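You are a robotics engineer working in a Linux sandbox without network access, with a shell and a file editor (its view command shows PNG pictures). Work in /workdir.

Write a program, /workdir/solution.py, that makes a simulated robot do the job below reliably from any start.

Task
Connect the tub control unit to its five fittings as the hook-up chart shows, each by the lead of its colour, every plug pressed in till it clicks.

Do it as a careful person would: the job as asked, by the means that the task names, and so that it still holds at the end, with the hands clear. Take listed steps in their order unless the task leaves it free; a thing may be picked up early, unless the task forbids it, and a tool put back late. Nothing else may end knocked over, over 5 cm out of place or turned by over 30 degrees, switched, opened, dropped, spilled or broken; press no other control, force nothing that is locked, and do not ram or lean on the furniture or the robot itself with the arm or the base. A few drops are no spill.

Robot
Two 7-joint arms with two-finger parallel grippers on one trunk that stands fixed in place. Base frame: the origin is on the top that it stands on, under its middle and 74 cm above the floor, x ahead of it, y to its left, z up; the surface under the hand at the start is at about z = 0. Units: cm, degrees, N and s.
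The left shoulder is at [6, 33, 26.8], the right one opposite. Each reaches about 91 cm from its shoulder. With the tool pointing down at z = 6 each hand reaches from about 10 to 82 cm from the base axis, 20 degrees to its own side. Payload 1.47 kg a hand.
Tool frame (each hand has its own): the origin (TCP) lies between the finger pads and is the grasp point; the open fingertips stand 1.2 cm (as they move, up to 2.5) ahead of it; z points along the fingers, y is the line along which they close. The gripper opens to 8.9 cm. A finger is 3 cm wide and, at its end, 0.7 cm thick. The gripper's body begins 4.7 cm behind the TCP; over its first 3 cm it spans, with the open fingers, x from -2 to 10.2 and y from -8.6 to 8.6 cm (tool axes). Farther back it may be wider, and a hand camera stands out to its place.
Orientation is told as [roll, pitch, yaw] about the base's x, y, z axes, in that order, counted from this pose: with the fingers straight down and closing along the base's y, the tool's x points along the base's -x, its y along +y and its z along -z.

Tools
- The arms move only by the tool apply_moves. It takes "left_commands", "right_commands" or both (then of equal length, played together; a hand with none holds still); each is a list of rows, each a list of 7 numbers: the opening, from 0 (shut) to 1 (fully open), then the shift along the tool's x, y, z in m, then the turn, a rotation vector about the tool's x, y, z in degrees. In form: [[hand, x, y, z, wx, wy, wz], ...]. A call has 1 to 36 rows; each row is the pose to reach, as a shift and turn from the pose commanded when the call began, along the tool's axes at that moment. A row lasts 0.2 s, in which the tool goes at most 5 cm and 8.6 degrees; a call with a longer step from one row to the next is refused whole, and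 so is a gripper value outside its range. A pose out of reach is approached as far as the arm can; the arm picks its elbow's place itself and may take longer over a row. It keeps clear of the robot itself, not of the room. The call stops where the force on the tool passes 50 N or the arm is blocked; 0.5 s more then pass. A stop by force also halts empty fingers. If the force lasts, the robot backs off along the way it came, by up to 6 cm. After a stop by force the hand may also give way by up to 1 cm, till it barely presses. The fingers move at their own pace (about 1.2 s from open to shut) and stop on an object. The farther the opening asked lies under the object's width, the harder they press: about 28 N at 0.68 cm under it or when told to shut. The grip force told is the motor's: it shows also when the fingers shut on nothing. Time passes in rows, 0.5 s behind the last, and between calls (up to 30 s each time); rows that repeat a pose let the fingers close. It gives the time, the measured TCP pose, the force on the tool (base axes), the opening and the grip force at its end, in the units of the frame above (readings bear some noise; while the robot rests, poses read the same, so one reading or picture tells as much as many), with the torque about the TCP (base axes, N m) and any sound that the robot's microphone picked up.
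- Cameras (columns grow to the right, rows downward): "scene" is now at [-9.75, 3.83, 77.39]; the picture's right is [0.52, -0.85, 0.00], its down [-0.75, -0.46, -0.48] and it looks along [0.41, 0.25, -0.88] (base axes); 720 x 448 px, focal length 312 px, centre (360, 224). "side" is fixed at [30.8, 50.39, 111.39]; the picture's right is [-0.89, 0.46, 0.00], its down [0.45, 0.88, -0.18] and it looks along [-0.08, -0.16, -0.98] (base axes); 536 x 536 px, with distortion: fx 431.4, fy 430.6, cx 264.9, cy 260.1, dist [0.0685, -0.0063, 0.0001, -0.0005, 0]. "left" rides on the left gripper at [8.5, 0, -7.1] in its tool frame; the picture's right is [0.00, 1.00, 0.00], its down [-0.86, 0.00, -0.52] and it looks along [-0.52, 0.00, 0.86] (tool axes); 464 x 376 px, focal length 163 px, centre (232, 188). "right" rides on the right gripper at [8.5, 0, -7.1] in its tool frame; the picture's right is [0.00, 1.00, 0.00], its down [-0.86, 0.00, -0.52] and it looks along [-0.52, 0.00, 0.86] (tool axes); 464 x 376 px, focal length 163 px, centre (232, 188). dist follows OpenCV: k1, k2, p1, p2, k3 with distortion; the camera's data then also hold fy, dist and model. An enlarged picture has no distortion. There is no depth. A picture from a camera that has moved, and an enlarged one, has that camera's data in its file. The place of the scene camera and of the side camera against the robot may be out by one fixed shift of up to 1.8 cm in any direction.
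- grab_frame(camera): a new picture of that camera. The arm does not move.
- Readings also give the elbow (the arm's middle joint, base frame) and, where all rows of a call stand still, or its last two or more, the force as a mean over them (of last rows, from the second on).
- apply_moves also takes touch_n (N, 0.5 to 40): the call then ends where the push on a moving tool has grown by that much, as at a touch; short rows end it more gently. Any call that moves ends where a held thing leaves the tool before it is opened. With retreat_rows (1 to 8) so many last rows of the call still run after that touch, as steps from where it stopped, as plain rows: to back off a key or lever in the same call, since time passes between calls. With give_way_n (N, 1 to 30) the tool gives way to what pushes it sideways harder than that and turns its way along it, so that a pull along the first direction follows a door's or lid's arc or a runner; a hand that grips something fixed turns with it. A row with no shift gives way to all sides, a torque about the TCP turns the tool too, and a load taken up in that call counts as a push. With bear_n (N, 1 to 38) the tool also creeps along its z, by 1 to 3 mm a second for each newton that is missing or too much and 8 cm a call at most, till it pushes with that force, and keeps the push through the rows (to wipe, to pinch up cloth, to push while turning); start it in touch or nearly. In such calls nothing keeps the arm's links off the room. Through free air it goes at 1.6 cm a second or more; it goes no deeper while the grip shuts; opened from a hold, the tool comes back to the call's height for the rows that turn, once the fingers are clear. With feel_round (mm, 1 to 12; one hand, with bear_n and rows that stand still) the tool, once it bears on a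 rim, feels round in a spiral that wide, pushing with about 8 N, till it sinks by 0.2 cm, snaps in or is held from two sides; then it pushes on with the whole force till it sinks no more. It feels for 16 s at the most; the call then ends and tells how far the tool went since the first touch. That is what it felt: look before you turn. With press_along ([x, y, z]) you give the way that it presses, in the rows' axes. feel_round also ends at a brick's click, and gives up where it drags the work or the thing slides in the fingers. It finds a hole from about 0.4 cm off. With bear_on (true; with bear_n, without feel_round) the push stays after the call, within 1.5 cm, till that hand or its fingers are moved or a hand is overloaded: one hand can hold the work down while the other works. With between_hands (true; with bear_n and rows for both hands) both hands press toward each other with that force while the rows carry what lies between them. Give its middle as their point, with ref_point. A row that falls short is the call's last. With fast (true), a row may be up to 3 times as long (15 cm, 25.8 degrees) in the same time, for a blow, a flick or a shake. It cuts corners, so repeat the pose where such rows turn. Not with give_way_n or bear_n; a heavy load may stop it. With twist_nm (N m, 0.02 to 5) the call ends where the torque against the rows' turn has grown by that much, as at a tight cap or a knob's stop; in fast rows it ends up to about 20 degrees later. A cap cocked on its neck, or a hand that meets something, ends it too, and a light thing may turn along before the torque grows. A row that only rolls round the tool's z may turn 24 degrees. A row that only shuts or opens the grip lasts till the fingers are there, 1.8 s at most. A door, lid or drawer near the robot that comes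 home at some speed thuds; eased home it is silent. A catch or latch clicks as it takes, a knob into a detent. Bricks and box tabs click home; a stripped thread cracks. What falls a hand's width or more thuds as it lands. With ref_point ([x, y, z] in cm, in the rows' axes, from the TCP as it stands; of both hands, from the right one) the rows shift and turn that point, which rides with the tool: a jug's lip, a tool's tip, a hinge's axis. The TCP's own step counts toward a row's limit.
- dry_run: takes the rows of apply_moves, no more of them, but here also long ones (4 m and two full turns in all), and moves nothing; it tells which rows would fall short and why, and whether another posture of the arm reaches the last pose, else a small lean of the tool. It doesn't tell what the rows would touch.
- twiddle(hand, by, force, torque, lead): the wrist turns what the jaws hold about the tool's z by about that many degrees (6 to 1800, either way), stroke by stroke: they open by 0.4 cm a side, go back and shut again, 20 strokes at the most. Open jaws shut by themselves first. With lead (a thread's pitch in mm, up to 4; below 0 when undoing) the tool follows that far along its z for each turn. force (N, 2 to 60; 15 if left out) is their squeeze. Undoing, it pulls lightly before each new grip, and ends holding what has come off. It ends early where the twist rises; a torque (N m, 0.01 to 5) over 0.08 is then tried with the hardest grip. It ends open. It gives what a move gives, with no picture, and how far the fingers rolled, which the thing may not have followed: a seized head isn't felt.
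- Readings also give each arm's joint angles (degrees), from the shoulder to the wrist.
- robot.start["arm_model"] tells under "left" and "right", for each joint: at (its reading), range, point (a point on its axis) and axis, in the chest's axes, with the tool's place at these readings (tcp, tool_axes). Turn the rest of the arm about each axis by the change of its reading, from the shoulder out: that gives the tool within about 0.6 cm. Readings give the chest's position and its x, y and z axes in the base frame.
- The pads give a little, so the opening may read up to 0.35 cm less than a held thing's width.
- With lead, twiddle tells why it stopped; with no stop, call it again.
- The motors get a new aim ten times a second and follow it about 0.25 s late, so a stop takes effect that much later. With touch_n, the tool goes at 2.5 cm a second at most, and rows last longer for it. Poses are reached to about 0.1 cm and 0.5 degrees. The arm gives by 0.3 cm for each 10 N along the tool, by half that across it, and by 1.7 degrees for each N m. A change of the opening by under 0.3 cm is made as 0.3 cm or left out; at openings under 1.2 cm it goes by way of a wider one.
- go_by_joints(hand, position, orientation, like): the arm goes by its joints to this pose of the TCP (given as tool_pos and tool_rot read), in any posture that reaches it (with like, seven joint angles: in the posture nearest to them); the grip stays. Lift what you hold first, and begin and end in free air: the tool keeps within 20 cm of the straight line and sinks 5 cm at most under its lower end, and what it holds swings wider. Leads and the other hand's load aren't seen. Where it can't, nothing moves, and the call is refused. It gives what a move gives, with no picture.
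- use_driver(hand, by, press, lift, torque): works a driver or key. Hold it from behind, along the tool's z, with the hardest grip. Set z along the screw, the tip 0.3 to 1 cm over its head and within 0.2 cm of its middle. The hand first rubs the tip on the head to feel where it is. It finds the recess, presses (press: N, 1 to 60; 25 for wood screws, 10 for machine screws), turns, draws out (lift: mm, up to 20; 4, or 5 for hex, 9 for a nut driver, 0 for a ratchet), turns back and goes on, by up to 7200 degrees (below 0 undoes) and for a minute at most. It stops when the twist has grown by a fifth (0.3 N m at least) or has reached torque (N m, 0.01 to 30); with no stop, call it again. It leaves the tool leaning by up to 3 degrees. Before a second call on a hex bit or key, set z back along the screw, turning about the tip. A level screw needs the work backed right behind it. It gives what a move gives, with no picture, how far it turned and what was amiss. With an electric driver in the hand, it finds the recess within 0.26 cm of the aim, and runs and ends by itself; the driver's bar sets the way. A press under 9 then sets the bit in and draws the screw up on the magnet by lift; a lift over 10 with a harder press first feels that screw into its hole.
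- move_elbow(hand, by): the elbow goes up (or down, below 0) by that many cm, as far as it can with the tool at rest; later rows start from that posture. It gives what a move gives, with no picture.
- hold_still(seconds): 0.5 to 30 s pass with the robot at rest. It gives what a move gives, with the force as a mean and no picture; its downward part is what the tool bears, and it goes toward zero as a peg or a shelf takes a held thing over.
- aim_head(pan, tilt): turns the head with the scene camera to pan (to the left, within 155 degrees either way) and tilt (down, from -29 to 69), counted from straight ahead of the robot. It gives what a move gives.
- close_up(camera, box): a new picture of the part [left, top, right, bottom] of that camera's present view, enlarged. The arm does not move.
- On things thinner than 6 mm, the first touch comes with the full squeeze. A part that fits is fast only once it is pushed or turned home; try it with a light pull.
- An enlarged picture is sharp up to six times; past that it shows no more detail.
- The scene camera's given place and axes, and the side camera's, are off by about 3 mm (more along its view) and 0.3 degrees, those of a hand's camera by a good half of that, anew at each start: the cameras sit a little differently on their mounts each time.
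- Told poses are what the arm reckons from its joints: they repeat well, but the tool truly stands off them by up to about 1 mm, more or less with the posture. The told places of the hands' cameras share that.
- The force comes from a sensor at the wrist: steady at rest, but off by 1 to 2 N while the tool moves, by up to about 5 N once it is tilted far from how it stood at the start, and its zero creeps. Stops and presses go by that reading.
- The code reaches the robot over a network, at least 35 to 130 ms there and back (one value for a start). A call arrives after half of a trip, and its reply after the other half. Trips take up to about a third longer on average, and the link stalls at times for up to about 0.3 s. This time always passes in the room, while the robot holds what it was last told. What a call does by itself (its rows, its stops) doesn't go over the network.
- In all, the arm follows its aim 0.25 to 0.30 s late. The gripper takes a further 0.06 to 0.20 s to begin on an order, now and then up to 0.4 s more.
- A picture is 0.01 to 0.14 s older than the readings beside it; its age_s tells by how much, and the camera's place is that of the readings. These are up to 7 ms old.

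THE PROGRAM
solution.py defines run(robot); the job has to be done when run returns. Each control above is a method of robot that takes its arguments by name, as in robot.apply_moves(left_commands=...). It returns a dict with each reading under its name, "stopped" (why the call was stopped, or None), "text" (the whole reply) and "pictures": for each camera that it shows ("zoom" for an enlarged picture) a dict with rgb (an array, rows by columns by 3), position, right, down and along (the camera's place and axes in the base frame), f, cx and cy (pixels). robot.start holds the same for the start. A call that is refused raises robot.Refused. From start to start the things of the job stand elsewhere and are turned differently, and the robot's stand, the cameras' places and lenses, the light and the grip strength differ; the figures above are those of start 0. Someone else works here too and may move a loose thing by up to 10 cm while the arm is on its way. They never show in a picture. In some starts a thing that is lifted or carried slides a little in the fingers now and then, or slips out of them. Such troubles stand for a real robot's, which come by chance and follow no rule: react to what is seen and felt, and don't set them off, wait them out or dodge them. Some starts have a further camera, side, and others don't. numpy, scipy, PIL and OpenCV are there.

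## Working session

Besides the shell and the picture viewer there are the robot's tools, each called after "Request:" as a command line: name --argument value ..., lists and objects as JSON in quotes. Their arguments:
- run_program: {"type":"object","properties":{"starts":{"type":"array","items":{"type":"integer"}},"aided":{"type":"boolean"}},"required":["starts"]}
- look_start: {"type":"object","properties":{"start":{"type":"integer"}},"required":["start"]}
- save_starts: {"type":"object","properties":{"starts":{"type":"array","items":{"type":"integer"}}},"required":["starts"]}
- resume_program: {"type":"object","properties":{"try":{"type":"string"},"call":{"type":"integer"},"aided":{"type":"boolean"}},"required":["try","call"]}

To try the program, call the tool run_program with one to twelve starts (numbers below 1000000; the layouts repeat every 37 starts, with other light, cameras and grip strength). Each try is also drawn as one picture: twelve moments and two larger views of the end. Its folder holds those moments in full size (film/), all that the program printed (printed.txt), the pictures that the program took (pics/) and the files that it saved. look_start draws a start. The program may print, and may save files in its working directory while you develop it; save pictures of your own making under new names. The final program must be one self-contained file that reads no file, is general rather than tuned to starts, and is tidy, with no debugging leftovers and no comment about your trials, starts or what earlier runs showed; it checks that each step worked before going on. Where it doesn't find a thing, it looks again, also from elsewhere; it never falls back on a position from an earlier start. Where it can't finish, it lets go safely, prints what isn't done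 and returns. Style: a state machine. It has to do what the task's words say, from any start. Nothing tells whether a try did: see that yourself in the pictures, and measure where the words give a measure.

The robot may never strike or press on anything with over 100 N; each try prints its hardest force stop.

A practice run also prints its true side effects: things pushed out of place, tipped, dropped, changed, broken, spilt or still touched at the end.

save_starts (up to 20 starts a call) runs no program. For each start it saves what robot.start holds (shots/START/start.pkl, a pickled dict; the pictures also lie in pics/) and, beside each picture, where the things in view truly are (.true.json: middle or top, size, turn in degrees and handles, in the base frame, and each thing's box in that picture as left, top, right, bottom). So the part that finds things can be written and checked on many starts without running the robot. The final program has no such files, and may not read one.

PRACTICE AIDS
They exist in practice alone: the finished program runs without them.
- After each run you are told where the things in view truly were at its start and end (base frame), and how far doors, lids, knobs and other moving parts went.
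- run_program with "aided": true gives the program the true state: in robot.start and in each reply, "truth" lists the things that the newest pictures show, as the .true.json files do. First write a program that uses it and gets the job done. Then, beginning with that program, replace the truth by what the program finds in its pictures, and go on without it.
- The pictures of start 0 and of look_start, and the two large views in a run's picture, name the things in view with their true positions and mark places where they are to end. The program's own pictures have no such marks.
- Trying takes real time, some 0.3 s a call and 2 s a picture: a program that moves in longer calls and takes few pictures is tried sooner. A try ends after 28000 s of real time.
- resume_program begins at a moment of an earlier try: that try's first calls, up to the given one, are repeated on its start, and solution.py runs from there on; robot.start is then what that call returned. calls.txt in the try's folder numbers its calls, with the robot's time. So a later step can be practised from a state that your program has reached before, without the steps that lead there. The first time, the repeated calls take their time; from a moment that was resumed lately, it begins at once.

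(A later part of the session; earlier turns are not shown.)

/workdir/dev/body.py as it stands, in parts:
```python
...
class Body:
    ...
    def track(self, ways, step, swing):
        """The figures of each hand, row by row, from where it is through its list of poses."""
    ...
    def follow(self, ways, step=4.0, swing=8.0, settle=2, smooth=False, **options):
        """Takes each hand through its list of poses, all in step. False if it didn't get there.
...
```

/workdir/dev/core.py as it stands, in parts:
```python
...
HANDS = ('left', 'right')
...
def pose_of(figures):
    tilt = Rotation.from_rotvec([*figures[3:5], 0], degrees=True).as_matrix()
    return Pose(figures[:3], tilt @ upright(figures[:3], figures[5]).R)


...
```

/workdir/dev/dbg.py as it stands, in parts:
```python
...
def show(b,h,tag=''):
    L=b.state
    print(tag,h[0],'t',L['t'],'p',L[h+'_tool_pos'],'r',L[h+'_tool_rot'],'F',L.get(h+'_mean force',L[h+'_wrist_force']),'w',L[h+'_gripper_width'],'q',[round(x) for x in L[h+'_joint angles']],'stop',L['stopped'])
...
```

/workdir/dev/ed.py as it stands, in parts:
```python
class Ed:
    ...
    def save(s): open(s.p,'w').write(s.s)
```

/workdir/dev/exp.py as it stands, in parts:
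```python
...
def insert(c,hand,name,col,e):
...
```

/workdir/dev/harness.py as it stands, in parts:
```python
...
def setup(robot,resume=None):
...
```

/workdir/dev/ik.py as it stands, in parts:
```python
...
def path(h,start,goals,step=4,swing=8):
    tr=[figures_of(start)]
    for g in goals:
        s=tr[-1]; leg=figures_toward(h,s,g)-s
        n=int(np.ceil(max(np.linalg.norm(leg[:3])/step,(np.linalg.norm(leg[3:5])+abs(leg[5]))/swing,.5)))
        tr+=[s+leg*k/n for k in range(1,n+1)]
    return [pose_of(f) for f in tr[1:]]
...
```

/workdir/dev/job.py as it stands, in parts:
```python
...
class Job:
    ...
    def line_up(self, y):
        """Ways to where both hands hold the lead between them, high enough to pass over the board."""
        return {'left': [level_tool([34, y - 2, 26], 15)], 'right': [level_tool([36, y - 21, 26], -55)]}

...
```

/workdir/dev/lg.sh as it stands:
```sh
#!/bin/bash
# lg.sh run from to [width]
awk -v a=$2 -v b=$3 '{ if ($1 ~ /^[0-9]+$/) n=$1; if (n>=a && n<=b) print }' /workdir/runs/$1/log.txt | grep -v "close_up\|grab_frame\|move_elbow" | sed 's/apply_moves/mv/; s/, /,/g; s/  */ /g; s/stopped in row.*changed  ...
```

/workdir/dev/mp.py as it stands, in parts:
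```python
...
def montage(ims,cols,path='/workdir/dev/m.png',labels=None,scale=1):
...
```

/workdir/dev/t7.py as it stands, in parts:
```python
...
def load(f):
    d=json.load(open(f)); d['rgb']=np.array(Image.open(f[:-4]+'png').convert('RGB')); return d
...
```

View /workdir/runs/031_start55/film.png

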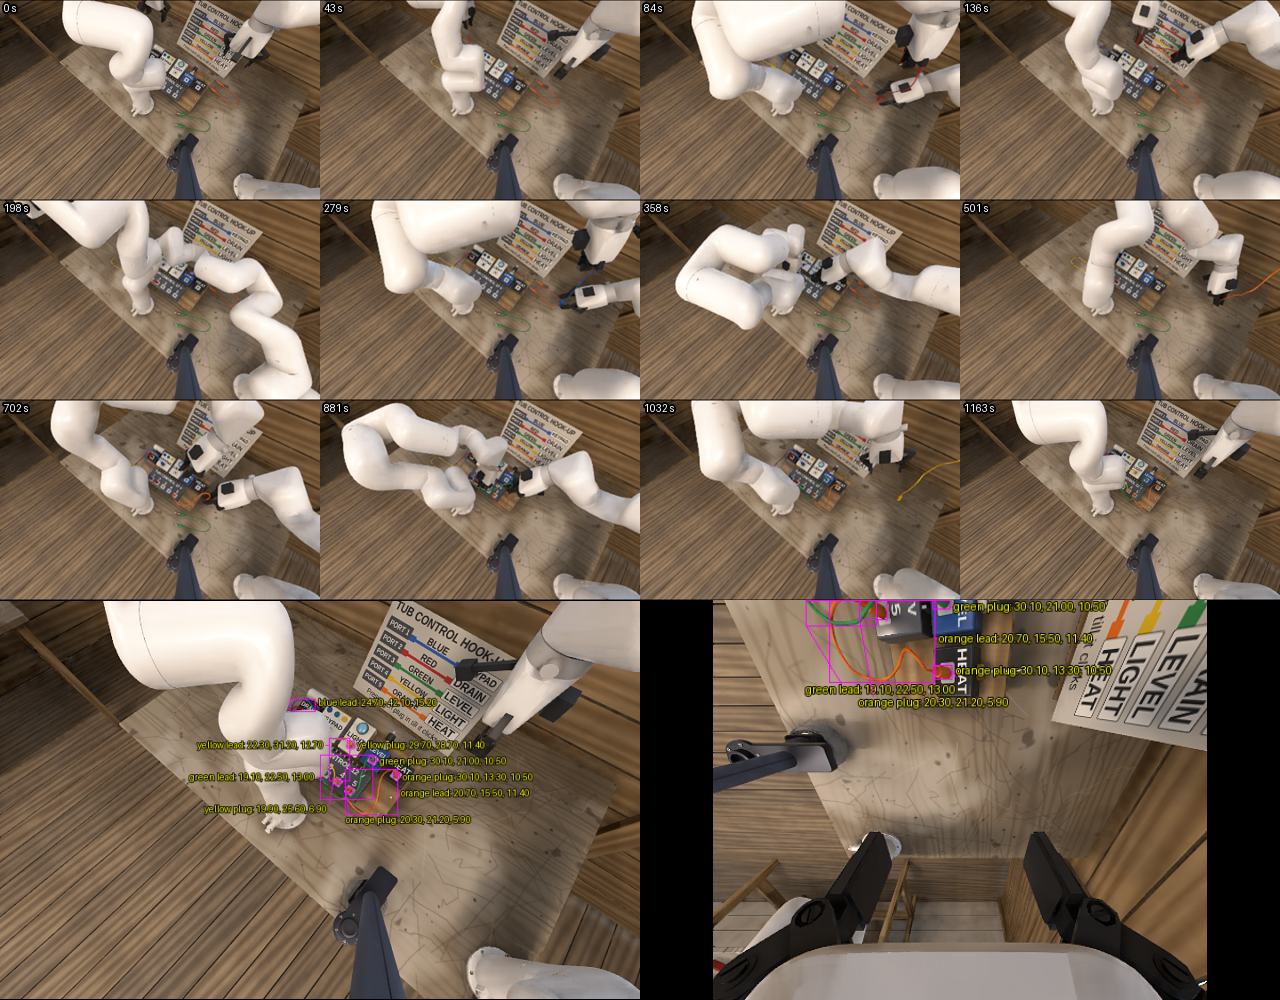

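```bash
cd /workdir; grep -E "# \[|SETBACK" runs/030_start11/log.txt | head -60; dev/lg.sh 030_start11 160 200 220
```

```text
   # [0 t0 r0] survey 
   # [20 t24 r66] read_chart 
   # [23 t28 r81] pick red
   # [35 t54 r154] take red
   # [53 t84 r277] let_hang red
   # [58 t104 r349] take red
   # [74 t123 r410] plug_port red
   # [98 t170 r617] plug_fitting red
   # [119 t209 r732] inspect red
   # [122 t213 r742] pick blue
   # [134 t234 r800] take blue
   # [152 t264 r917] let_hang blue
   # [157 t284 r1017] take blue
   # [183 t315 r1140] plug_port blue
   # SETBACK stopped in row 12 (right hand): the held thing left the tool; the commanded pose is now the measured one
   # [184 t318 r1157] recover blue
   # [185 t320 r1166] take blue
   # SETBACK the plug was taken by its narrow way
   # [202 t347 r1271] recover blue
   # [204 t350 r1281] take blue
   # [222 t376 r1380] plug_port blue
   # [248 t427 r1637] plug_fitting blue
   # [277 t476 r1842] inspect blue
   # [280 t481 r1848] pick orange
   # [293 t503 r1894] take orange
   # [311 t531 r1973] let_hang orange
   # [316 t552 r2037] take orange
   # [331 t568 r2071] plug_port orange
   # [360 t623 r2205] plug_fitting orange
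   # [384 t665 r2295] inspect orange
   # [387 t670 r2299] pick green
   # [400 t691 r2336] take green
   # [417 t715 r2401] let_hang green
   # [422 t736 r2452] take green
   # [437 t752 r2493] plug_port green
   # [465 t804 r2734] plug_fitting green
   # SETBACK made
   # [467 t808 r2755] recover green
   # [467 t808 r2755] plug_fitting green
   # SETBACK made
   # [468 t810 r2759] recover green
   # [468 t810 r2759] plug_fitting green
   # SETBACK made
   # [469 t811 r2762] recover green
   # [469 t811 r2762] plug_fitting green
   # SETBACK made
   # [470 t812 r2766] recover green
   # [470 t812 r2766] plug_fitting green
   # SETBACK made
   # [471 t813 r2769] recover green
   # [474 t838 r2856] unplug green
   # [485 t861 r2961] take green
   # [507 t895 r3071] plug_port green
   # SETBACK the plug did not click
   # [537 t952 r3322] recover green
   # [537 t952 r3322] let_hang green
   # [545 t978 r3403] take green
   # [560 t995 r3449] plug_port green
   # SETBACK the plug did not click
   # [591 t1040 r3646] recover green
164 hold_still t297.1 
169 hold_still t303.6 
174 mv t308.2 | l n16 p[46.3,-7.91,28.32] F[0.0,0.4,0.1] w8.87 q[1,31,41,81,20,82,77] 
 # fit 32 see_hanging blue q0.96 mid [ 39.67 -13.87 16.71] ax [ 0.1 -0.2 -0.97] wide -134 d [ 0.03 -0.04 -0.24] [-4. 2. 8.] TRUE-mine [-0.01 0.12 0.18] yaw 47.0 tilt 13 (mine 13)
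 # fit 34 see_hanging blue q0.96 mid [ 39.67 -13.87 16.71] ax [ 0.1 -0.2 -0.97] wide -134 d [ 0. -0.05 -0.24] [ -3. 3. -22.] TRUE-mine [-0.01 0.12 0.18] yaw 47.0 tilt 13 (mine 13)
 # fit 36 see_hanging blue q0.96 mid [ 39.67 -13.87 16.71] ax [ 0.1 -0.2 -0.97] wide -134 d [ 0.04 -0.02 -0.24] [-4. 1. 37.] TRUE-mine [-0.01 0.12 0.18] yaw 47.0 tilt 13 (mine 13)
179 dry_run every row is in reach
180 mv t311.5 | l n6 p[42.65,-10.11,18.15] F[0.2,-0.0,-0.4] w5.00 q[-6,27,47,109,34,52,57] 
181 mv t313.3 | l n6 p[39.86,-13.12,18.47] F[0.1,0.2,0.2] w5.00 q[-3,26,48,111,36,48,60] 
182 mv t315.1 | l n2 p[39.86,-13.14,18.55] F[0.0,0.3,-0.0] w1.48 q[-3,26,48,111,36,48,60] 
 # fit 38 check_hold blue q0.93 mid [ 39.61 -13.99 16.6 ] ax [ 0.14 -0.16 -0.98] wide -133 d [-0.02 0.05 0.17] [3. 0. 0.] TRUE-mine [-0.09 -0.06 0.03] yaw 46.0 tilt 13 (mine 12)
 # fit 39 check_hold blue q0.70 mid [ 39.4 -13.97 17.43] ax [ 0.07 -0.22 -0.97] wide -134 d [-0.01 0.25 0.34] [-2. 0. -0.] TRUE-mine [-0.09 -0.29 0.85] yaw 46.0 tilt 13 (mine 13)
 # fit 40 check_hold blue q0.93 mid [ 39.56 -14.05 16.59] ax [ 0.05 -0.25 -0.97] wide -134 d [-0.02 0.13 -0.82] [-4. 0. -0.] TRUE-mine [-0.09 -0.15 0.01] yaw 46.0 tilt 13 (mine 15)
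 # [183 t315 r1140] plug_port blue
184 mv t318.2 | l n12 p[34.58,5.25,29.31] F[-0.8,0.9,0.1] w1.51 q[-16,8,46,103,22,100,45] | r n12 p[36.39,-14.53,29.35] F[0.4,-1.2,0.7] w0.00 q[3,-14,4,126,36,90,55] stopped in row 12 (right hand): the held thing left th
 # SETBACK stopped in row 12 (right hand): the held thing left the tool; the commanded pose is now the measured one
 # [184 t318 r1157] recover blue
185 mv t319.8 | r n2 p[36.38,-14.52,29.34] F[0.4,-1.8,1.1] w3.49 q[3,-14,4,126,36,90,55] 
 # [185 t320 r1166] take blue
186 go_by_joints t321.3 | r n0 p[38.0,-35.01,36.03] F[-0.6,0.4,0.5] w3.49 q[-4,-30,0,123,0,87,16] 
187 mv t323.1 | r n2 p[38.04,-35.04,36.03] F[-0.4,0.1,0.1] w8.87 q[-4,-30,0,123,0,87,16] 
188 mv t330.1 | l n32 p[39.83,-2.18,42.87] F[-0.5,-0.2,-0.1] w1.48 q[15,10,47,76,-25,102,103] 
189 mv t332.9 | r n11 p[45.28,-10.12,27.53] F[0.9,0.2,-0.3] w8.87 q[8,23,13,83,19,107,38] 
194 mv t337.6 | r n16 p[42.31,-13.82,23.37] F[-0.1,-1.6,1.2] w8.87 q[2,-8,6,131,43,71,61] 
 # fit 41 see_hanging blue q0.88 mid [41.44 -6.26 13.69] ax [ 0.19 0.39 -0.9 ] wide 83 d [ 0.02 -0.02 -0.32] [-12. 15. -31.] TRUE-mine [-0.05 -0.07 0.03] yaw 165.0 tilt 25 (mine 25)
 # fit 43 see_hanging blue q0.93 mid [41.43 -6.3 13.71] ax [ 0.18 0.38 -0.91] wide -12 d [-0.02 -0.05 -0.34] [ 8. 17. 29.] TRUE-mine [-0.04 0.06 0.06] yaw 165.0 tilt 25 (mine 25)
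 # fit 45 see_hanging blue q0.88 mid [41.44 -6.26 13.69] ax [ 0.19 0.39 -0.9 ] wide 83 d [ 0.03 -0.01 -0.32] [-15. 11. -1.] TRUE-mine [-0.05 -0.07 0.03] yaw 165.0 tilt 25 (mine 25)
199 dry_run every row is in reach
200 mv t343.2 | r n17 p[45.59,-7.95,15.86] F[0.5,-0.6,-0.0] w5.00 q[6,24,12,103,30,83,8] 
```

```bash
cd /workdir; cp solution.py old/safety_031.py; cat dev/dbg.py | head -60; cat dev/vd.py; cat dev/mont.py; dev/lg.sh 030_start11 150 160 220; grep -n "held thing" runs/0{28,29,30}*/log.txt | cut -c1-260
```

```text
import pickle,numpy as np
np.set_printoptions(suppress=True,precision=2,linewidth=170)
def show(b,h,tag=''):
    L=b.state
    print(tag,h[0],'t',L['t'],'p',L[h+'_tool_pos'],'r',L[h+'_tool_rot'],'F',L.get(h+'_mean force',L[h+'_wrist_force']),'w',L[h+'_gripper_width'],'q',[round(x) for x in L[h+'_joint angles']],'stop',L['stopped'])
def extra(rep):
    return [l for l in rep['text'].split('\n') if not l.startswith(('t:','left_','right_','chest','head pan','left joints','right joints'))]
def save(name,obj): pickle.dump(obj,open(name+'.pkl','wb'))
import cv2
def overlay(picture,mask,plug,shape):
    im=picture.rgb.copy()
    cv2.drawContours(im,cv2.findContours(mask,cv2.RETR_LIST,cv2.CHAIN_APPROX_NONE)[0],-1,(255,255,255),1)
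    if plug is not None:
        for part in shape:
            hull=cv2.convexHull(picture.project(plug.at(part)).astype(np.float32))
            cv2.polylines(im,[np.int32(hull*16)],True,(255,0,255),1,cv2.LINE_AA,4)
    return im
import re
def short(t):
    if 'every row' in t: return 'OK'
    m=re.search(r'row ([\d, ]+) \(row \d+: (.*?); short by ([\d.]+) cm and ([\d.]+) degrees(.*)',t)
    if not m: return t[:150]
    why=m.group(2); why='oth' if 'other arm' in why else 'body' if 'body' in why else 'str' if 'stretched' in why else 'self' if 'itself' in why else why[:25]
    tail='AP' if 'another posture' in m.group(5) else 'ln' if 'tool turned' in m.group(5) else '--'
    return '%s:%s%.0f/%.0f%s'%(m.group(1).replace(', ',''),why,float(m.group(3)),float(m.group(4)),tail)
import sys,pickle
sys.path.insert(0,'/workdir/dev')
from plugs import *
from dbg import *
from mp import montage
D=pickle.load(open(sys.argv[1]+'/D.pkl','rb'))['pics']
idx=list(map(int,sys.argv[3:])) or range(len(D))
ims=[]
for i in idx:
    d=D[i]
    if len(d)<4: ims.append(d[1].rgb if hasattr(d[1],'rgb') else d[1])
    else: ims.append(overlay(d[1],max((colour_mask(d[1],d[4],k) for k in range(len(SHADES[d[4]]))),key=lambda m:overlap(d[1],m,d[3],plug_shape(d[4]))),d[3],plug_shape(d[4])))
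cols=int(sys.argv[2])
montage(ims,cols,labels=['%d:%s'%(i,D[i][0]) for i in idx],scale=min(1,3.2/cols))
import pickle,sys,numpy as np,cv2
from PIL import Image
def load(s): return pickle.load(open(f'/workdir/shots/{s}/start.pkl','rb'))
if __name__=='__main__':
    cam=sys.argv[1]; starts=list(map(int,sys.argv[3:])); cols=int(sys.argv[2])
    ims=[]
    for s in starts:
        im=load(s)['pictures'][cam]['rgb'].copy()
        cv2.putText(im,str(s),(5,25),0,0.9,(255,0,255),2); ims.append(im)
    h=max(i.shape[0] for i in ims); w=max(i.shape[1] for i in ims)
    rows=(len(ims)+cols-1)//cols
    M=np.zeros((rows*h,cols*w,3),np.uint8)
    for k,i in enumerate(ims): M[k//cols*h:k//cols*h+i.shape[0],k%cols*w:k%cols*w+i.shape[1]]=i
    Image.fromarray(M).save('/workdir/dev/m.png')
150 mv t262.3 | r n6 p[36.9,-7.9,14.72] F[0.8,-1.2,0.3] w5.00 q[8,12,12,122,35,78,34] 
151 mv t264.1 | r n2 p[36.9,-7.91,14.71] F[0.8,-1.3,0.3] w1.72 q[8,12,12,122,35,78,34] 
 # fit 29 check_hold blue q0.91 mid [36.31 -7.41 12.84] ax [-0.04 0.1 -0.99] wide -122 d [-0.08 0.01 0.06] [ 0. -3. 0.] TRUE-mine [ 0.07 -0.05 -0.01] yaw -122.0 tilt 4 (mine 6)
 # fit 30 check_hold blue q0.69 mid [36.35 -7.45 13.52] ax [-0.04 0.08 -1. ] wide -122 d [-0.05 -0.02 0.38] [-1. -3. 0.] TRUE-mine [ 0.07 -0.04 0.67] yaw -122.0 tilt 4 (mine 5)
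 # fit 31 check_hold blue q0.91 mid [36.29 -7.41 12.84] ax [-0.04 0.1 -0.99] wide -122 d [-0.09 0.01 -0.94] [ 0. -3. -0.] TRUE-mine [ 0.09 -0.06 -0.02] yaw -122.0 tilt 4 (mine 6)
 # [152 t264 r917] let_hang blue
153 mv t269.4 | l n21 p[35.85,-2.23,27.53] F[0.1,-0.2,0.4] w1.72 q[-9,-27,52,130,30,52,-22] | r n21 p[43.61,-17.82,46.2] F[-0.5,0.3,0.1] w1.68 q[4,-19,21,99,-9,89,59] 
154 mv t271.0 | l n2 p[35.85,-2.24,27.53] F[-0.0,-0.1,0.5] w5.00 q[-9,-27,52,130,30,52,-22] 
155 mv t272.6 | l n5 p[34.51,5.71,32.5] F[-0.2,0.1,0.3] w5.00 q[-3,-39,34,134,30,65,-31] 
157 hold_still t284.3 
 # [157 t284 r1017] take blue
158 mv t287.1 | l n11 p[35.79,1.25,31.56] F[0.0,-0.2,-0.2] w8.87 q[2,-31,32,134,41,57,37] 
159 mv t290.7 | l n15 p[37.03,-3.15,30.66] F[0.2,-0.1,-0.0] w8.87 q[-5,-25,38,133,60,55,97] 
runs/030_start11/log.txt:229:184 apply_moves t318.2 | l n12 p[34.58, 5.25, 29.31] F[-0.8, 0.9, 0.1] w1.51 q[-16, 8, 46, 103, 22, 100, 45] | r n12 p[36.39, -14.53, 29.35] F[0.4, -1.2, 0.7] w0.00 q[3, -14, 4, 126, 36, 90, 55] stopped in row 12 (right hand): the 
runs/030_start11/log.txt:230:   # SETBACK stopped in row 12 (right hand): the held thing left the tool; the commanded pose is now the measured one
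runs/030_start11/log.txt:616:483 apply_moves t858.7 | l n20 p[19.15, 29.84, 9.65] F[0.3, -0.9, 0.5] w1.51 q[-3, -54, 24, 176, 17, 72, -7] stopped in row 5 (left hand): the held thing left the tool; the commanded pose is now the measured one
runs/030_start18/log.txt:231:190 apply_moves t348.2 | l n12 p[34.59, 5.17, 29.44] F[-0.1, 0.2, -0.3] w1.52 q[-4, 7, 34, 102, 24, 101, 44] | r n12 p[36.35, -14.53, 29.37] F[-0.1, 0.1, -0.7] w0.00 q[2, -14, 6, 126, 36, 90, 55] stopped in row 12 (right hand): the
runs/030_start18/log.txt:232:   # SETBACK stopped in row 12 (right hand): the held thing left the tool; the commanded pose is now the measured one
runs/030_start18/log.txt:790:643 apply_moves t1269.9 | r n28 p[27.88, -15.58, 40.59] F[0.1, -0.6, -1.0] w1.48 q[27, -36, 7, 119, 4, 97, 79] stopped in row 21 (right hand): the held thing left the tool; the commanded pose is now the measured one
runs/030_start18/log.txt:791:   # SETBACK stopped in row 21 (right hand): the held thing left the tool; the commanded pose is now the measured one
```

```bash
cd /workdir; cat dev/mp.py; ls runs/030_start11/ck | sort -n | head -20 | tr '\n' ' '; cat > solution.py <<'E'
import sys
sys.path.insert(0,'/workdir/dev')
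from faults import *
from mp import montage
def run(robot):
    J,P,D,state=setup(robot,'/workdir/runs/030_start11/ck/183.pkl')
    b=J.body
    P.aim_head(pan=-10,tilt=52)
    ims=[]
    def snap(tag):
        for c in ('scene','left','right'):
            r=P.close_up(camera=c,box=[200,40,560,330]) if c=='scene' else P.grab_frame(camera=c)
            ims.append(r['pictures']['zoom' if c=='scene' else c]['rgb'])
    snap('0')
    tr=b.track(J.line_up(7),3.0,8.0)
    print(len(tr))
    for k in (3,6,8,len(tr)-1):
        ok=b.follow({h:[pose_of(tr[k,i])] for i,h in enumerate(HANDS)},step=3.0)
        show(b,'left'); show(b,'right'); snap(str(k))
    save('ims',ims)
E
grep -n "aim_head\|head pan" runs/030_start11/calls.txt | head -3; sed -n 1,5p runs/030_start11/calls.txt | cut -c1-200
```

```text
import pickle,sys,numpy as np,cv2
from PIL import Image
def montage(ims,cols,path='/workdir/dev/m.png',labels=None,scale=1):
    ims=[cv2.resize(i,None,fx=scale,fy=scale,interpolation=cv2.INTER_AREA if scale<1 else cv2.INTER_CUBIC) if scale!=1 else i.copy() for i in ims]
    h=max(i.shape[0] for i in ims); w=max(i.shape[1] for i in ims)
    rows=(len(ims)+cols-1)//cols
    M=np.zeros((rows*h,cols*w,3),np.uint8)
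    for k,i in enumerate(ims):
        if i.ndim==2: i=np.dstack([i]*3)
        i=np.ascontiguousarray(i)
        cv2.putText(i,str(labels[k] if labels is not None else k),(4,16),0,0.55,(255,0,255),2)
        M[k//cols*h:k//cols*h+i.shape[0],k%cols*w:k%cols*w+i.shape[1]]=i
    Image.fromarray(M).save(path)
if __name__=='__main__':
    P=pickle.load(open(sys.argv[1]+'/pics.pkl','rb'))
    idx=list(map(int,sys.argv[3:])) or list(range(len(P)))
    montage([P[i]['rgb'] for i in idx],int(sys.argv[2]),labels=idx)
0.pkl 20.pkl 23.pkl 35.pkl 53.pkl 58.pkl 74.pkl 98.pkl 119.pkl 122.pkl 134.pkl 152.pkl 157.pkl 183.pkl 184.pkl 185.pkl 202.pkl 204.pkl 222.pkl 248.pkl 1 3.4 s apply_moves
2 3.5 s grab_frame
3 4.2 s close_up
4 4.3 s close_up
5 8.7 s apply_moves
```

Request:
resume_program --try "030_start11" --call 183 --aided true

```text
start 11: the program ran to its end; ended at 324 s after 20 calls; force stops 0; side effects: ctl blue lead a is still touched; ctl blue lead b is still touched; picture: runs/032_start11/film.png
truly, at the start (base frame, cm): red lead middle [42.0, 64.2, 0.3]; red plug middle [39.1, 53.7, 0.7], turned -168.0 degrees; red plug middle [45.7, 55.1, 0.7], turned -168.0 degrees; blue lead middle [35.7, 71.0, 0.3]; blue plug middle [31.5, 61.3, 0.8], turned 175.0 degrees; blue plug middle [38.3, 60.7, 0.8], turned 175.0 degrees; yellow lead middle [17.5, 61.8, 0.3]; yellow plug middle [9.0, 55.6, 0.7], turned 145.0 degrees; yellow plug middle [14.6, 51.7, 0.7], turned 145.0 degrees; green lead middle [12.0, -6.9, 0.3]; green plug middle [12.0, 4.6, 0.8], turned -17.0 degrees; green plug middle [18.5, 2.6, 0.8], turned -17.0 degrees; orange lead middle [29.1, -7.1, 0.3]; orange plug middle [23.7, 2.9, 0.8], turned 11.0 degrees; orange plug middle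 [30.4, 4.2, 0.8], turned 11.0 degrees; hook-up chart middle [62.3, 21.8, 13.4], turned -99.0 degrees
truly, at the end (base frame, cm): red lead middle [19.8, 43.6, 12.7]; red plug middle [29.7, 46.6, 11.5], turned -141.0 degrees; red plug middle [19.9, 34.4, 6.9], turned -70.0 degrees; blue lead middle [31.1, -4.8, 33.8]; blue plug middle [36.0, -14.1, 27.2], turned -145.0 degrees; blue plug middle [34.0, 5.0, 27.3], turned 15.0 degrees; yellow lead middle [17.5, 61.8, 0.3]; yellow plug middle [9.0, 55.6, 0.7], turned 145.0 degrees; yellow plug middle [14.6, 51.7, 0.7], turned 145.0 degrees; green lead middle [12.0, -6.9, 0.3]; green plug middle [12.0, 4.6, 0.8], turned -17.0 degrees; green plug middle [18.5, 2.6, 0.8], turned -17.0 degrees; orange lead middle [29.1, -7.1, 0.3]; orange plug middle [23.7, 2.9, 0.8], turned 11.0 degrees; orange plug middle [30.4, 4.2, 0.8], turned 11.0 degrees; hook-up chart middle [62.3, 21.8, 13.4], turned -99.0 degrees
11
 l t 318.5 p [38.27, -7.61, 21.73] r [12.1, -40.4, -150.2] F [-0.31, 0.52, 0.0] w 1.48 q [-8, 18, 48, 111, 32, 63, 57] stop None
 r t 318.5 p [41.44, -16.81, 41.16] r [-4.1, 1.0, 139.1] F [-0.49, -0.12, 0.35] w 1.68 q [4, -20, 16, 106, 6, 88, 60] stop None
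 l t 320.3 p [36.69, -2.19, 25.07] r [6.3, -38.7, -156.5] F [-0.29, 0.79, 0.15] w 1.48 q [-12, 13, 48, 108, 27, 80, 53] stop None
 r t 320.3 p [39.24, -15.87, 36.06] r [-5.2, -17.0, 133.6] F [-0.47, -0.77, -0.12] w 1.68 q [4, -19, 10, 115, 21, 88, 59] stop None
 l t 322.0 p [35.65, 1.49, 27.25] r [3.5, -39.1, -160.6] F [-0.21, 0.69, 0.17] w 1.48 q [-14, 10, 47, 106, 26, 90, 49] stop None
 r t 322.0 p [37.82, -15.13, 32.75] r [-3.3, -28.3, 130.0] F [-0.08, -0.76, 0.21] w 1.68 q [3, -17, 7, 120, 28, 89, 57] stop None
 l t 323.6 p [34.54, 5.14, 29.39] r [-0.3, -39.8, -165.1] F [-0.41, 0.57, 0.25] w 1.48 q [-15, 8, 46, 102, 22, 100, 45] stop None
 r t 323.6 p [36.31, -14.48, 29.38] r [-0.1, -39.9, 125.2] F [-0.04, -1.55, 0.44] w 1.68 q [3, -14, 5, 126, 36, 90, 55] stop None
```

```bash
cd /workdir; python3 -c "
import sys,pickle; sys.path.insert(0,'dev')
from mp import montage
import cv2
ims=pickle.load(open('runs/032_start11/ims.pkl','rb'))
ims=[cv2.resize(i,(400,324)) for i in ims]
montage([ims[i] for k in range(3) for i in range(k,15,3)],5,scale=0.8)"; cut -c1-60 runs/031_start55/calls.txt | grep -v "close_up\|grab" | awk '{printf "%s/%s/%s ", $1,$2,substr($4,1,5)}' | head -c 1500
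```

```text
1/3.5/apply 5/8.9/apply 8/11.3/apply 11/14.3/apply 12/17.0/apply 15/21.6/apply 18/25.2/apply 21/29.5/apply 24/34.2/go_by 25/36.4/go_by 27/37.4/dry_r 28/40.5/apply 30/42.6/apply 32/44.8/apply 33/47.1/apply 34/48.8/apply 35/55.3/apply 36/57.3/go_by 37/63.0/apply 38/68.9/apply 39/72.6/apply 44/77.5/apply 49/79.0/dry_r 50/81.6/apply 51/83.5/apply 52/85.4/apply 54/90.8/apply 55/92.5/apply 56/94.1/apply 57/95.6/move_ 58/106.2/hold_ 59/109.1/apply 60/112.8/apply 65/117.7/apply 70/119.1/dry_r 71/121.4/apply 72/123.3/apply 73/125.2/apply 75/128.7/apply 76/129.7/move_ 77/130.7/move_ 78/133.8/apply 79/134.8/move_ 80/135.8/move_ 81/138.6/apply 84/142.0/apply 85/143.5/apply 86/145.2/apply 87/146.8/apply 88/147.9/hold_ 89/149.2/apply 90/150.5/apply 91/151.8/apply 92/153.1/apply 93/154.3/apply 94/155.6/apply 95/157.1/apply 96/167.0/apply 97/171.1/apply 98/173.5/go_by 99/175.6/apply 100/178.2/apply 101/179.9/apply 103/182.8/apply 104/184.3/apply 105/185.9/apply 106/187.9/apply 107/189.0/hold_ 108/195.8/apply 109/196.9/hold_ 110/198.2/apply 111/199.5/apply 112/200.8/apply 113/202.1/apply 114/203.4/apply 115/204.6/apply 116/205.9/apply 117/207.2/apply 118/208.5/apply 119/209.7/apply 120/211.0/apply 121/212.9/apply 122/221.4/apply 123/224.6/apply 124/227.2/go_by 125/229.1/apply 127/231.3/go_by 128/233.3/go_by 130/234.2/dry_r 131/236.7/apply 133/238.9/apply 135/240.8/apply 136/243.1/apply 137/244.8/apply 138/250.9/apply 139/252.9/go_by 140/258.6/apply 141/264.7/apply 142/268.4/apply 147/273.4/ap
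```

View /workdir/dev/m.png

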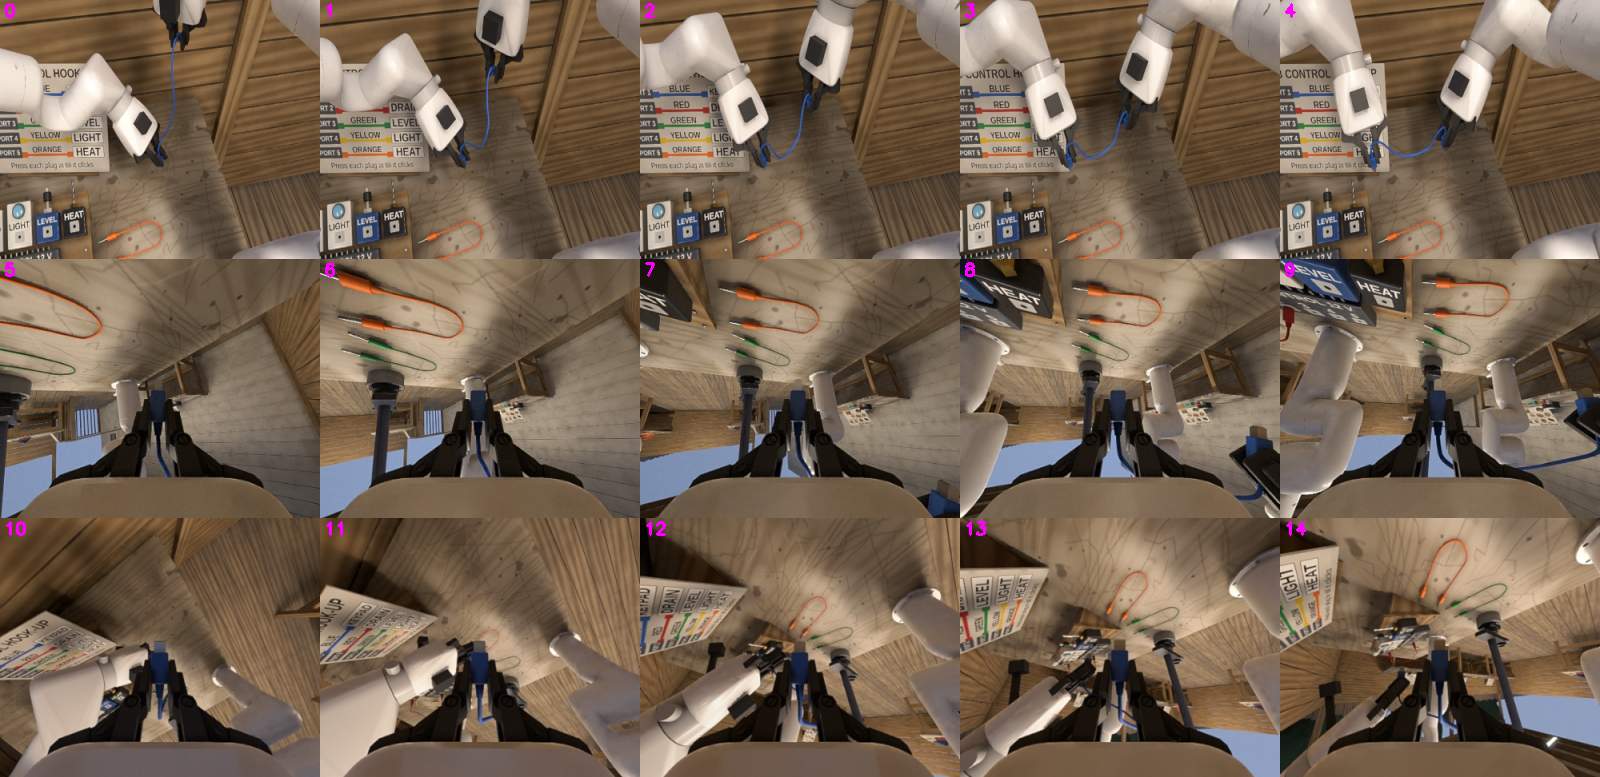

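```bash
cd /workdir; cat dev/press.py; python3 dev/press.py 030_start11 | cut -c1-330 | tail -14; dev/lg.sh 030_start11 485 540 200
```

```text
import sys,re,glob,numpy as np
sys.path.insert(0,'/workdir/dev')
from job import *
B=board_pose(20.55,30,5.4,0)
NAME={'red':(2,'DRAIN'),'blue':(1,'KEYPAD'),'green':(3,'LEVEL'),'orange':(5,'HEAT'),'yellow':(4,'LIGHT')}
for r in sorted(sum((glob.glob('/workdir/runs/'+a+'*') for a in sys.argv[1:]),[])):
    st=None; seq=[]
    def flush():
        global seq
        if seq: print(r.split('/')[-1][4:].ljust(8),st[0][5:8],st[1][:3],' '.join(seq))
        seq=[]
    on=False
    for l in open(r+'/log.txt'):
        m=re.match(r'\s+# \[.*\] (\w+) ?(\w*)',l)
        if m: flush(); st=(m[1],m[2]); on=False; F0=None; continue
        if not st or st[0] not in('plug_port','plug_fitting'): continue
        m=re.match(r'\d+ apply_moves \S+ \| (\w) n(\d+) p(\[.*?\]) F(\[.*?\]) w(\S+) q\[.*?\]([^|]*)$',l)
        if not m: continue
        p,F=np.array(eval(m[3])),np.array(eval(m[4]))
        name=NAME[st[1]][st[0]=='plug_fitting']; S=Pose(B.at([*SOCKETS[name],0]),B.R)
        h=S.local(p)[2]-3.37
        if float(m[5])>2: on=False; continue
        if m[2]=='5' and h<PIN[st[1]]+0.8 and not seq: on=True; F0=F; continue
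        if on:
            f=(F-F0)@S.R
            seq.append('%.1f:%.0f'%(h,f[2])+('/%.0f'%np.hypot(*f[:2]) if np.hypot(*f[:2])>4 else '')+('R' if m[2]=='10' else '')+('*' if 'heard' in m[6] else ''))
    flush()
start11  por red 0.5:-1 0.5:4 0.4:8 0.3:11 0.1:10* 0.1:1
start11  fit red 0.7:4 0.7:3 0.7:5 0.5:5 0.5:6 0.4:7 0.4:9 0.2:9 0.1:9* 0.1:8 0.1:5/4
start11  por blu 1.1:0 1.1:5 0.8:5 0.7:7 0.6:13 0.5:17 0.1:11* 0.1:2
start11  fit blu 1.0:0 1.0:4 0.9:6 0.9:8 0.9:8 0.6:8 0.6:10 0.6:12 0.5:13 0.5:16 0.5:17 0.5:18 0.4:21 0.4:22 -0.1:20* -0.1:12/5 -0.1:8/6 -0.0:6/6 -0.0:6/4
start11  fit ora 1.8:-1 1.8:6 1.5:6 1.2:6 1.1:11 1.0:16/5 1.0:18 0.7:16 0.5:17 0.4:18 0.3:18 -0.0:18* -0.0:6/6 -0.0:4/5
start11  por gre 1.9:0 1.7:5 1.4:5 1.1:9 0.9:17 0.7:15 0.5:15 0.3:15 0.1:15* 0.1:1
start11  por gre 1.9:-3 1.7:5 1.3:5 1.1:11 0.9:13 0.7:14 0.5:15 0.4:20 0.3:26 0.3:31 0.2:37 -0.0:34 -0.1:39 -0.5:32 -0.4:3/4 4.1:0 8.5:0
start11  por gre 2.4:1 2.1:1 1.8:5 1.4:4 1.1:10 0.9:14 0.7:14 0.5:14 0.4:16 0.3:21 0.3:28 0.3:32 0.1:40 -0.3:30 -0.3:37 -0.6:34 -0.5:1/5 4.2:0 8.6:0
start11  por gre 2.8:0 2.6:-0 2.3:1 1.9:2 1.6:5 1.3:5 1.1:11 0.8:14 0.6:14 0.4:14 0.3:19 0.3:24 0.2:33 0.2:39 -0.1:33 -0.2:40 -0.5:32 -0.5:4 4.1:0 8.6:0
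start11  por gre 1.7:-3 1.6:5 1.3:5 1.1:10 0.8:14 0.6:13 0.4:14 0.3:17 0.3:25 0.2:28 -0.0:30 -0.1:32 -0.4:31 -0.4:37 -0.5:39 -0.5:1/4 4.2:-0 8.6:0
start11  por yel 0.7:-4 0.6:4 0.5:7 0.4:9 0.2:9 0.0:12* 0.0:-2
start11  fit yel 0.7:0 0.7:3 0.7:5 0.7:9 0.4:6 0.4:8 0.1:9 0.0:9* 0.0:5 0.0:5
 # fit 104 check_hold green q0.80 mid [17.79 30.21 14.95] ax [ 0.29 -0. -0.96] wide -100 d [-0.71 -0.05 0.54] [ 0. 5. -0.] TRUE-mine [ 0.05 -0. 0.01] yaw 19.0 tilt 17 (mine 17)
 # fit 105 check_hold green q0.54 mid [18.1 30.04 16.4 ] ax [ 0.17 0.01 -0.98] wide -100 d [-0.07 0. 0.19] [ 0. -2. -0.] TRUE-mine [-0.41 -0.06 1.37] yaw 19.0 tilt 17 (mine 10)
 # fit 106 check_hold green q0.80 mid [17.78 30.21 14.95] ax [ 0.29 -0. -0.96] wide -100 d [-0.71 -0.05 -0.46] [ 0. 5. -0.] TRUE-mine [ 0.05 -0. 0.01] yaw 19.0 tilt 17 (mine 17)
 # [485 t861 r2961] take green
486 mv t867.0 | l n26 p[34.02,18.0,51.36] F[0.0,0.1,-0.3] w1.51 q[-9,-18,24,83,11,118,-2] 
487 mv t873.0 | l n27 p[41.08,-4.08,42.96] F[-0.3,-0.2,-0.1] w1.48 q[-5,13,72,79,-31,96,87] 
488 mv t875.8 | r n11 p[45.33,-10.23,27.67] F[0.7,-0.4,-0.2] w8.87 q[8,22,13,83,19,107,38] 
493 hold_still t882.2 
498 mv t886.9 | r n16 p[37.45,-16.23,21.12] F[-0.3,-2.3,1.1] w8.87 q[0,-16,5,142,43,71,57] 
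 # fit 107 see_hanging green q0.90 mid [38.11 -8.71 12.42] ax [-0.15 0.46 -0.88] wide -76 d [-0.05 0.1 -0.25] [28. 11. 8.] TRUE-mine [0.02 0.02 0.02] yaw 30.0 tilt 29 (mine 29)
503 dry_run every row is in reach
504 mv t891.1 | r n13 p[41.67,-12.1,12.22] F[0.6,-2.4,1.3] w5.00 q[-1,27,5,115,47,89,16] 
505 mv t892.9 | r n6 p[38.81,-9.97,13.78] F[0.7,-2.7,1.4] w5.00 q[0,21,7,122,50,87,17] 
506 mv t894.7 | r n2 p[38.81,-9.97,13.77] F[0.8,-2.7,1.4] w1.48 q[0,21,7,122,50,87,17] 
 # fit 109 check_hold green q0.86 mid [37.98 -8.68 12.41] ax [-0.14 0.45 -0.88] wide -135 d [-0.17 0.02 0.03] [-0. 1. -0.] TRUE-mine [ 0.12 -0.08 -0.02] yaw 30.0 tilt 28 (mine 28)
 # fit 110 check_hold green q0.72 mid [37.46 -8.36 13.01] ax [-0.09 0.41 -0.91] wide -135 d [-0.97 0.01 0.73] [-0. 5. 0.] TRUE-mine [ 0.84 -0.07 0.35] yaw 30.0 tilt 28 (mine 25)
 # fit 111 check_hold green q0.86 mid [37.97 -8.67 12.41] ax [-0.14 0.45 -0.88] wide -135 d [-0.19 0.03 -0.97] [-0. 1. -0.] TRUE-mine [ 0.14 -0.08 -0.02] yaw 30.0 tilt 28 (mine 28)
 # [507 t895 r3071] plug_port green
508 mv t898.0 | l n11 p[34.49,5.1,29.52] F[-0.0,0.3,-0.5] w1.48 q[-43,26,84,104,8,95,60] | r n11 p[36.3,-14.32,29.46] F[-0.2,-2.0,0.8] w1.48 q[1,-14,6,125,36,90,55] 
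511 mv t902.6 | l n10 p[34.52,28.21,29.41] F[0.0,0.7,-0.4] w1.48 q[-60,-8,57,112,14,112,10] | r n10 p[36.32,8.51,29.39] F[0.2,-1.6,0.6] w1.48 q[15,3,23,110,42,70,77] 
514 mv t906.8 | l n9 p[18.41,30.0,18.16] F[-0.4,0.2,-0.6] w1.48 q[-32,-58,40,159,20,98,-27] | r n9 p[20.85,13.48,22.41] F[-0.3,-1.9,0.7] w1.48 q[26,-8,34,134,58,47,81] 
 # fit 112 check_hold green q0.93 mid [20.37 14.26 20.45] ax [-0.02 0.02 -1. ] wide -150 d [-0.35 0.02 0.07] [-0. -2. -0.] TRUE-mine [ 0.32 0.01 -0.05] yaw 14.0 tilt 1 (mine 1)
 # fit 113 check_hold green q0.69 mid [21.29 12.89 21.02] ax [-0.03 0.02 -1. ] wide -150 d [ 1.3 -0.08 0.51] [-1. -2. -0.] TRUE-mine [-1.31 0.1 0.56] yaw 14.0 tilt 1 (mine 2)
 # fit 114 check_hold green q0.54 mid [22.04 11.49 20.52] ax [ 0.28 -0.47 -0.84] wide -150 d [ 2.9 -0.04 -0.98] [ 1. 33. -0.] TRUE-mine [-2.97 0.07 -1.74] yaw 14.0 tilt 1 (mine 33)
 # fit 115 check_hold green q0.93 mid [17.65 30.26 15.46] ax [ 0.4 -0.02 -0.92] wide -100 d [-0.77 -0.03 0.06] [ 1. 11. -0.] TRUE-mine [0.2 0. 0.02] yaw 18.0 tilt 26 (mine 24)
 # fit 116 check_hold green q0.93 mid [17.66 30.26 15.46] ax [ 0.41 -0.02 -0.91] wide -100 d [-0.76 -0.03 1.06] [ 1. 12. -0.] TRUE-mine [0.19 0. 0.02] yaw 18.0 tilt 26 (mine 24)
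 # fit 117 check_hold green q0.93 mid [17.64 30.26 15.45] ax [ 0.41 -0.02 -0.91] wide -100 d [-0.77 -0.03 -0.94] [ 1. 12. -0.] TRUE-mine [0.21 0. 0.02] yaw 18.0 tilt 26 (mine 24)
517 mv t910.0 | l n9 p[17.0,30.01,12.27] F[0.0,0.0,-0.1] w1.48 q[-19,-76,41,175,30,92,-23] 
518 mv t911.4 | l n4 p[17.73,29.98,12.75] F[0.2,0.1,-0.2] w1.48 q[-21,-74,41,173,30,91,-24] 
519 mv t913.0 | l n5 p[17.95,29.93,12.49] F[0.0,-0.0,-0.2] w1.48 q[-21,-73,42,173,30,90,-24] 
520 mv t914.6 | l n15 p[18.24,29.87,11.8] F[0.1,0.0,0.5] w1.48 q[-21,-71,43,174,32,88,-24] TOUCH
521 hold_still t915.7 
522 mv t932.7 | l n10 p[18.86,29.6,11.2] F[-4.4,0.4,6.0] w1.48 q[-17,-64,40,174,29,82,-19] the left tool went since the first touch: [0.6,-0.29,-0.61]
523 hold_still t933.7 
524 mv t934.9 | l n3 p[18.76,29.65,10.9] F[-12.8,1.2,13.0] w1.48 q[-17,-64,41,174,29,82,-19] 
525 mv t936.1 | l n3 p[18.64,29.68,10.54] F[-16.3,2.7,15.5] w1.48 q[-17,-63,41,174,29,81,-19] 
526 mv t937.3 | l n3 p[18.59,29.73,10.07] F[-17.7,2.0,13.3] w1.48 q[-16,-62,40,175,29,79,-18] 
527 mv t938.8 | l n3 p[18.72,29.78,9.71] F[-14.4,0.5,10.9] w1.48 q[-12,-59,37,176,26,76,-15] 
528 mv t940.0 | l n3 p[18.75,29.76,9.38] F[-12.3,0.9,9.4] w1.48 q[-12,-58,37,176,27,76,-15] 
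529 mv t941.1 | l n3 p[18.74,29.78,9.2] F[-10.2,2.1,9.2] w1.48 q[-11,-58,36,176,26,74,-13] 
530 mv t942.3 | l n3 p[18.79,29.8,8.94] F[-8.8,1.2,8.0] w1.48 q[-9,-57,34,177,25,73,-12] 
531 mv t943.5 | l n3 p[18.81,29.82,8.77] F[-8.5,0.6,7.9] w1.48 q[-8,-55,33,177,24,72,-11] 
532 mv t944.7 | l n3 p[18.83,29.88,8.5] F[-8.3,0.1,8.4] w1.48 q[-8,-55,33,178,24,71,-11] 
533 mv t945.9 | l n3 p[18.83,29.89,8.33] F[-6.9,2.0,8.9] w1.48 q[-6,-54,32,178,23,70,-10] 
534 mv t947.1 | l n3 p[18.85,29.84,8.45] F[0.2,0.7,1.2] w1.48 q[-6,-54,32,178,22,70,-10] 
535 mv t950.1 | l n12 p[16.89,29.82,12.61] F[0.0,0.1,-0.1] w1.48 q[-4,-67,26,175,18,86,-9] 
536 mv t951.7 | l n5 p[18.37,29.97,18.11] F[-0.1,0.3,-0.0] w1.48 q[-14,-49,24,160,12,94,-13] 
 # fit 118 check_hold green q0.51 mid [19.13 29.94 15.93] ax [ 0.83 -0.12 -0.55] wide -100 d [ 0.83 -0.02 -0.12] [-0. 44. 0.] TRUE-mine [-0.15 0.02 -1.44] yaw 68.0 tilt 83 (mine 57)
 # fit 119 check_hold green q0.65 mid [17.35 30.21 16.07] ax [ 0.98 -0.16 -0.16] wide -99 d [-0.89 0. 0.35] [ 0. 68. -0.] TRUE-mine [0.23 0.01 0.35] yaw 68.0 tilt 83 (mine 81)
 # fit 120 check_hold green q0.51 mid [19.13 29.94 15.93] ax [ 0.83 -0.12 -0.55] wide -100 d [ 0.83 -0.02 -1.12] [-0. 44. 0.] TRUE-mine [-0.15 0.02 -1.44] yaw 68.0 tilt 83 (mine 57)
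 # SETBACK the plug did not click
 # [537 t952 r3322] recover green
 # [537 t952 r3322] let_hang green
538 mv t954.4 | l n9 p[34.56,28.09,29.4] F[0.0,0.3,-0.0] w1.48 q[-26,-4,26,112,11,111,14] | r n9 p[36.3,8.52,29.44] F[0.4,-2.3,0.4] w1.48 q[16,3,23,110,42,70,78] 
539 mv t957.0 | l n10 p[34.51,5.14,29.35] F[0.2,0.0,-0.5] w1.48 q[-9,7,40,103,23,100,44] | r n10 p[36.38,-14.45,29.31] F[-0.4,-2.4,0.3] w1.48 q[2,-14,6,125,36,90,55] 
540 mv t960.2 | l n13 p[34.87,-0.82,31.63] F[0.4,0.3,-0.5] w1.48 q[-15,-11,41,117,47,83,69] | r n13 p[38.66,-20.17,27.48] F[-0.1,-2.0,0.6] w1.48 q[-1,-12,2,125,30,89,48] 
```

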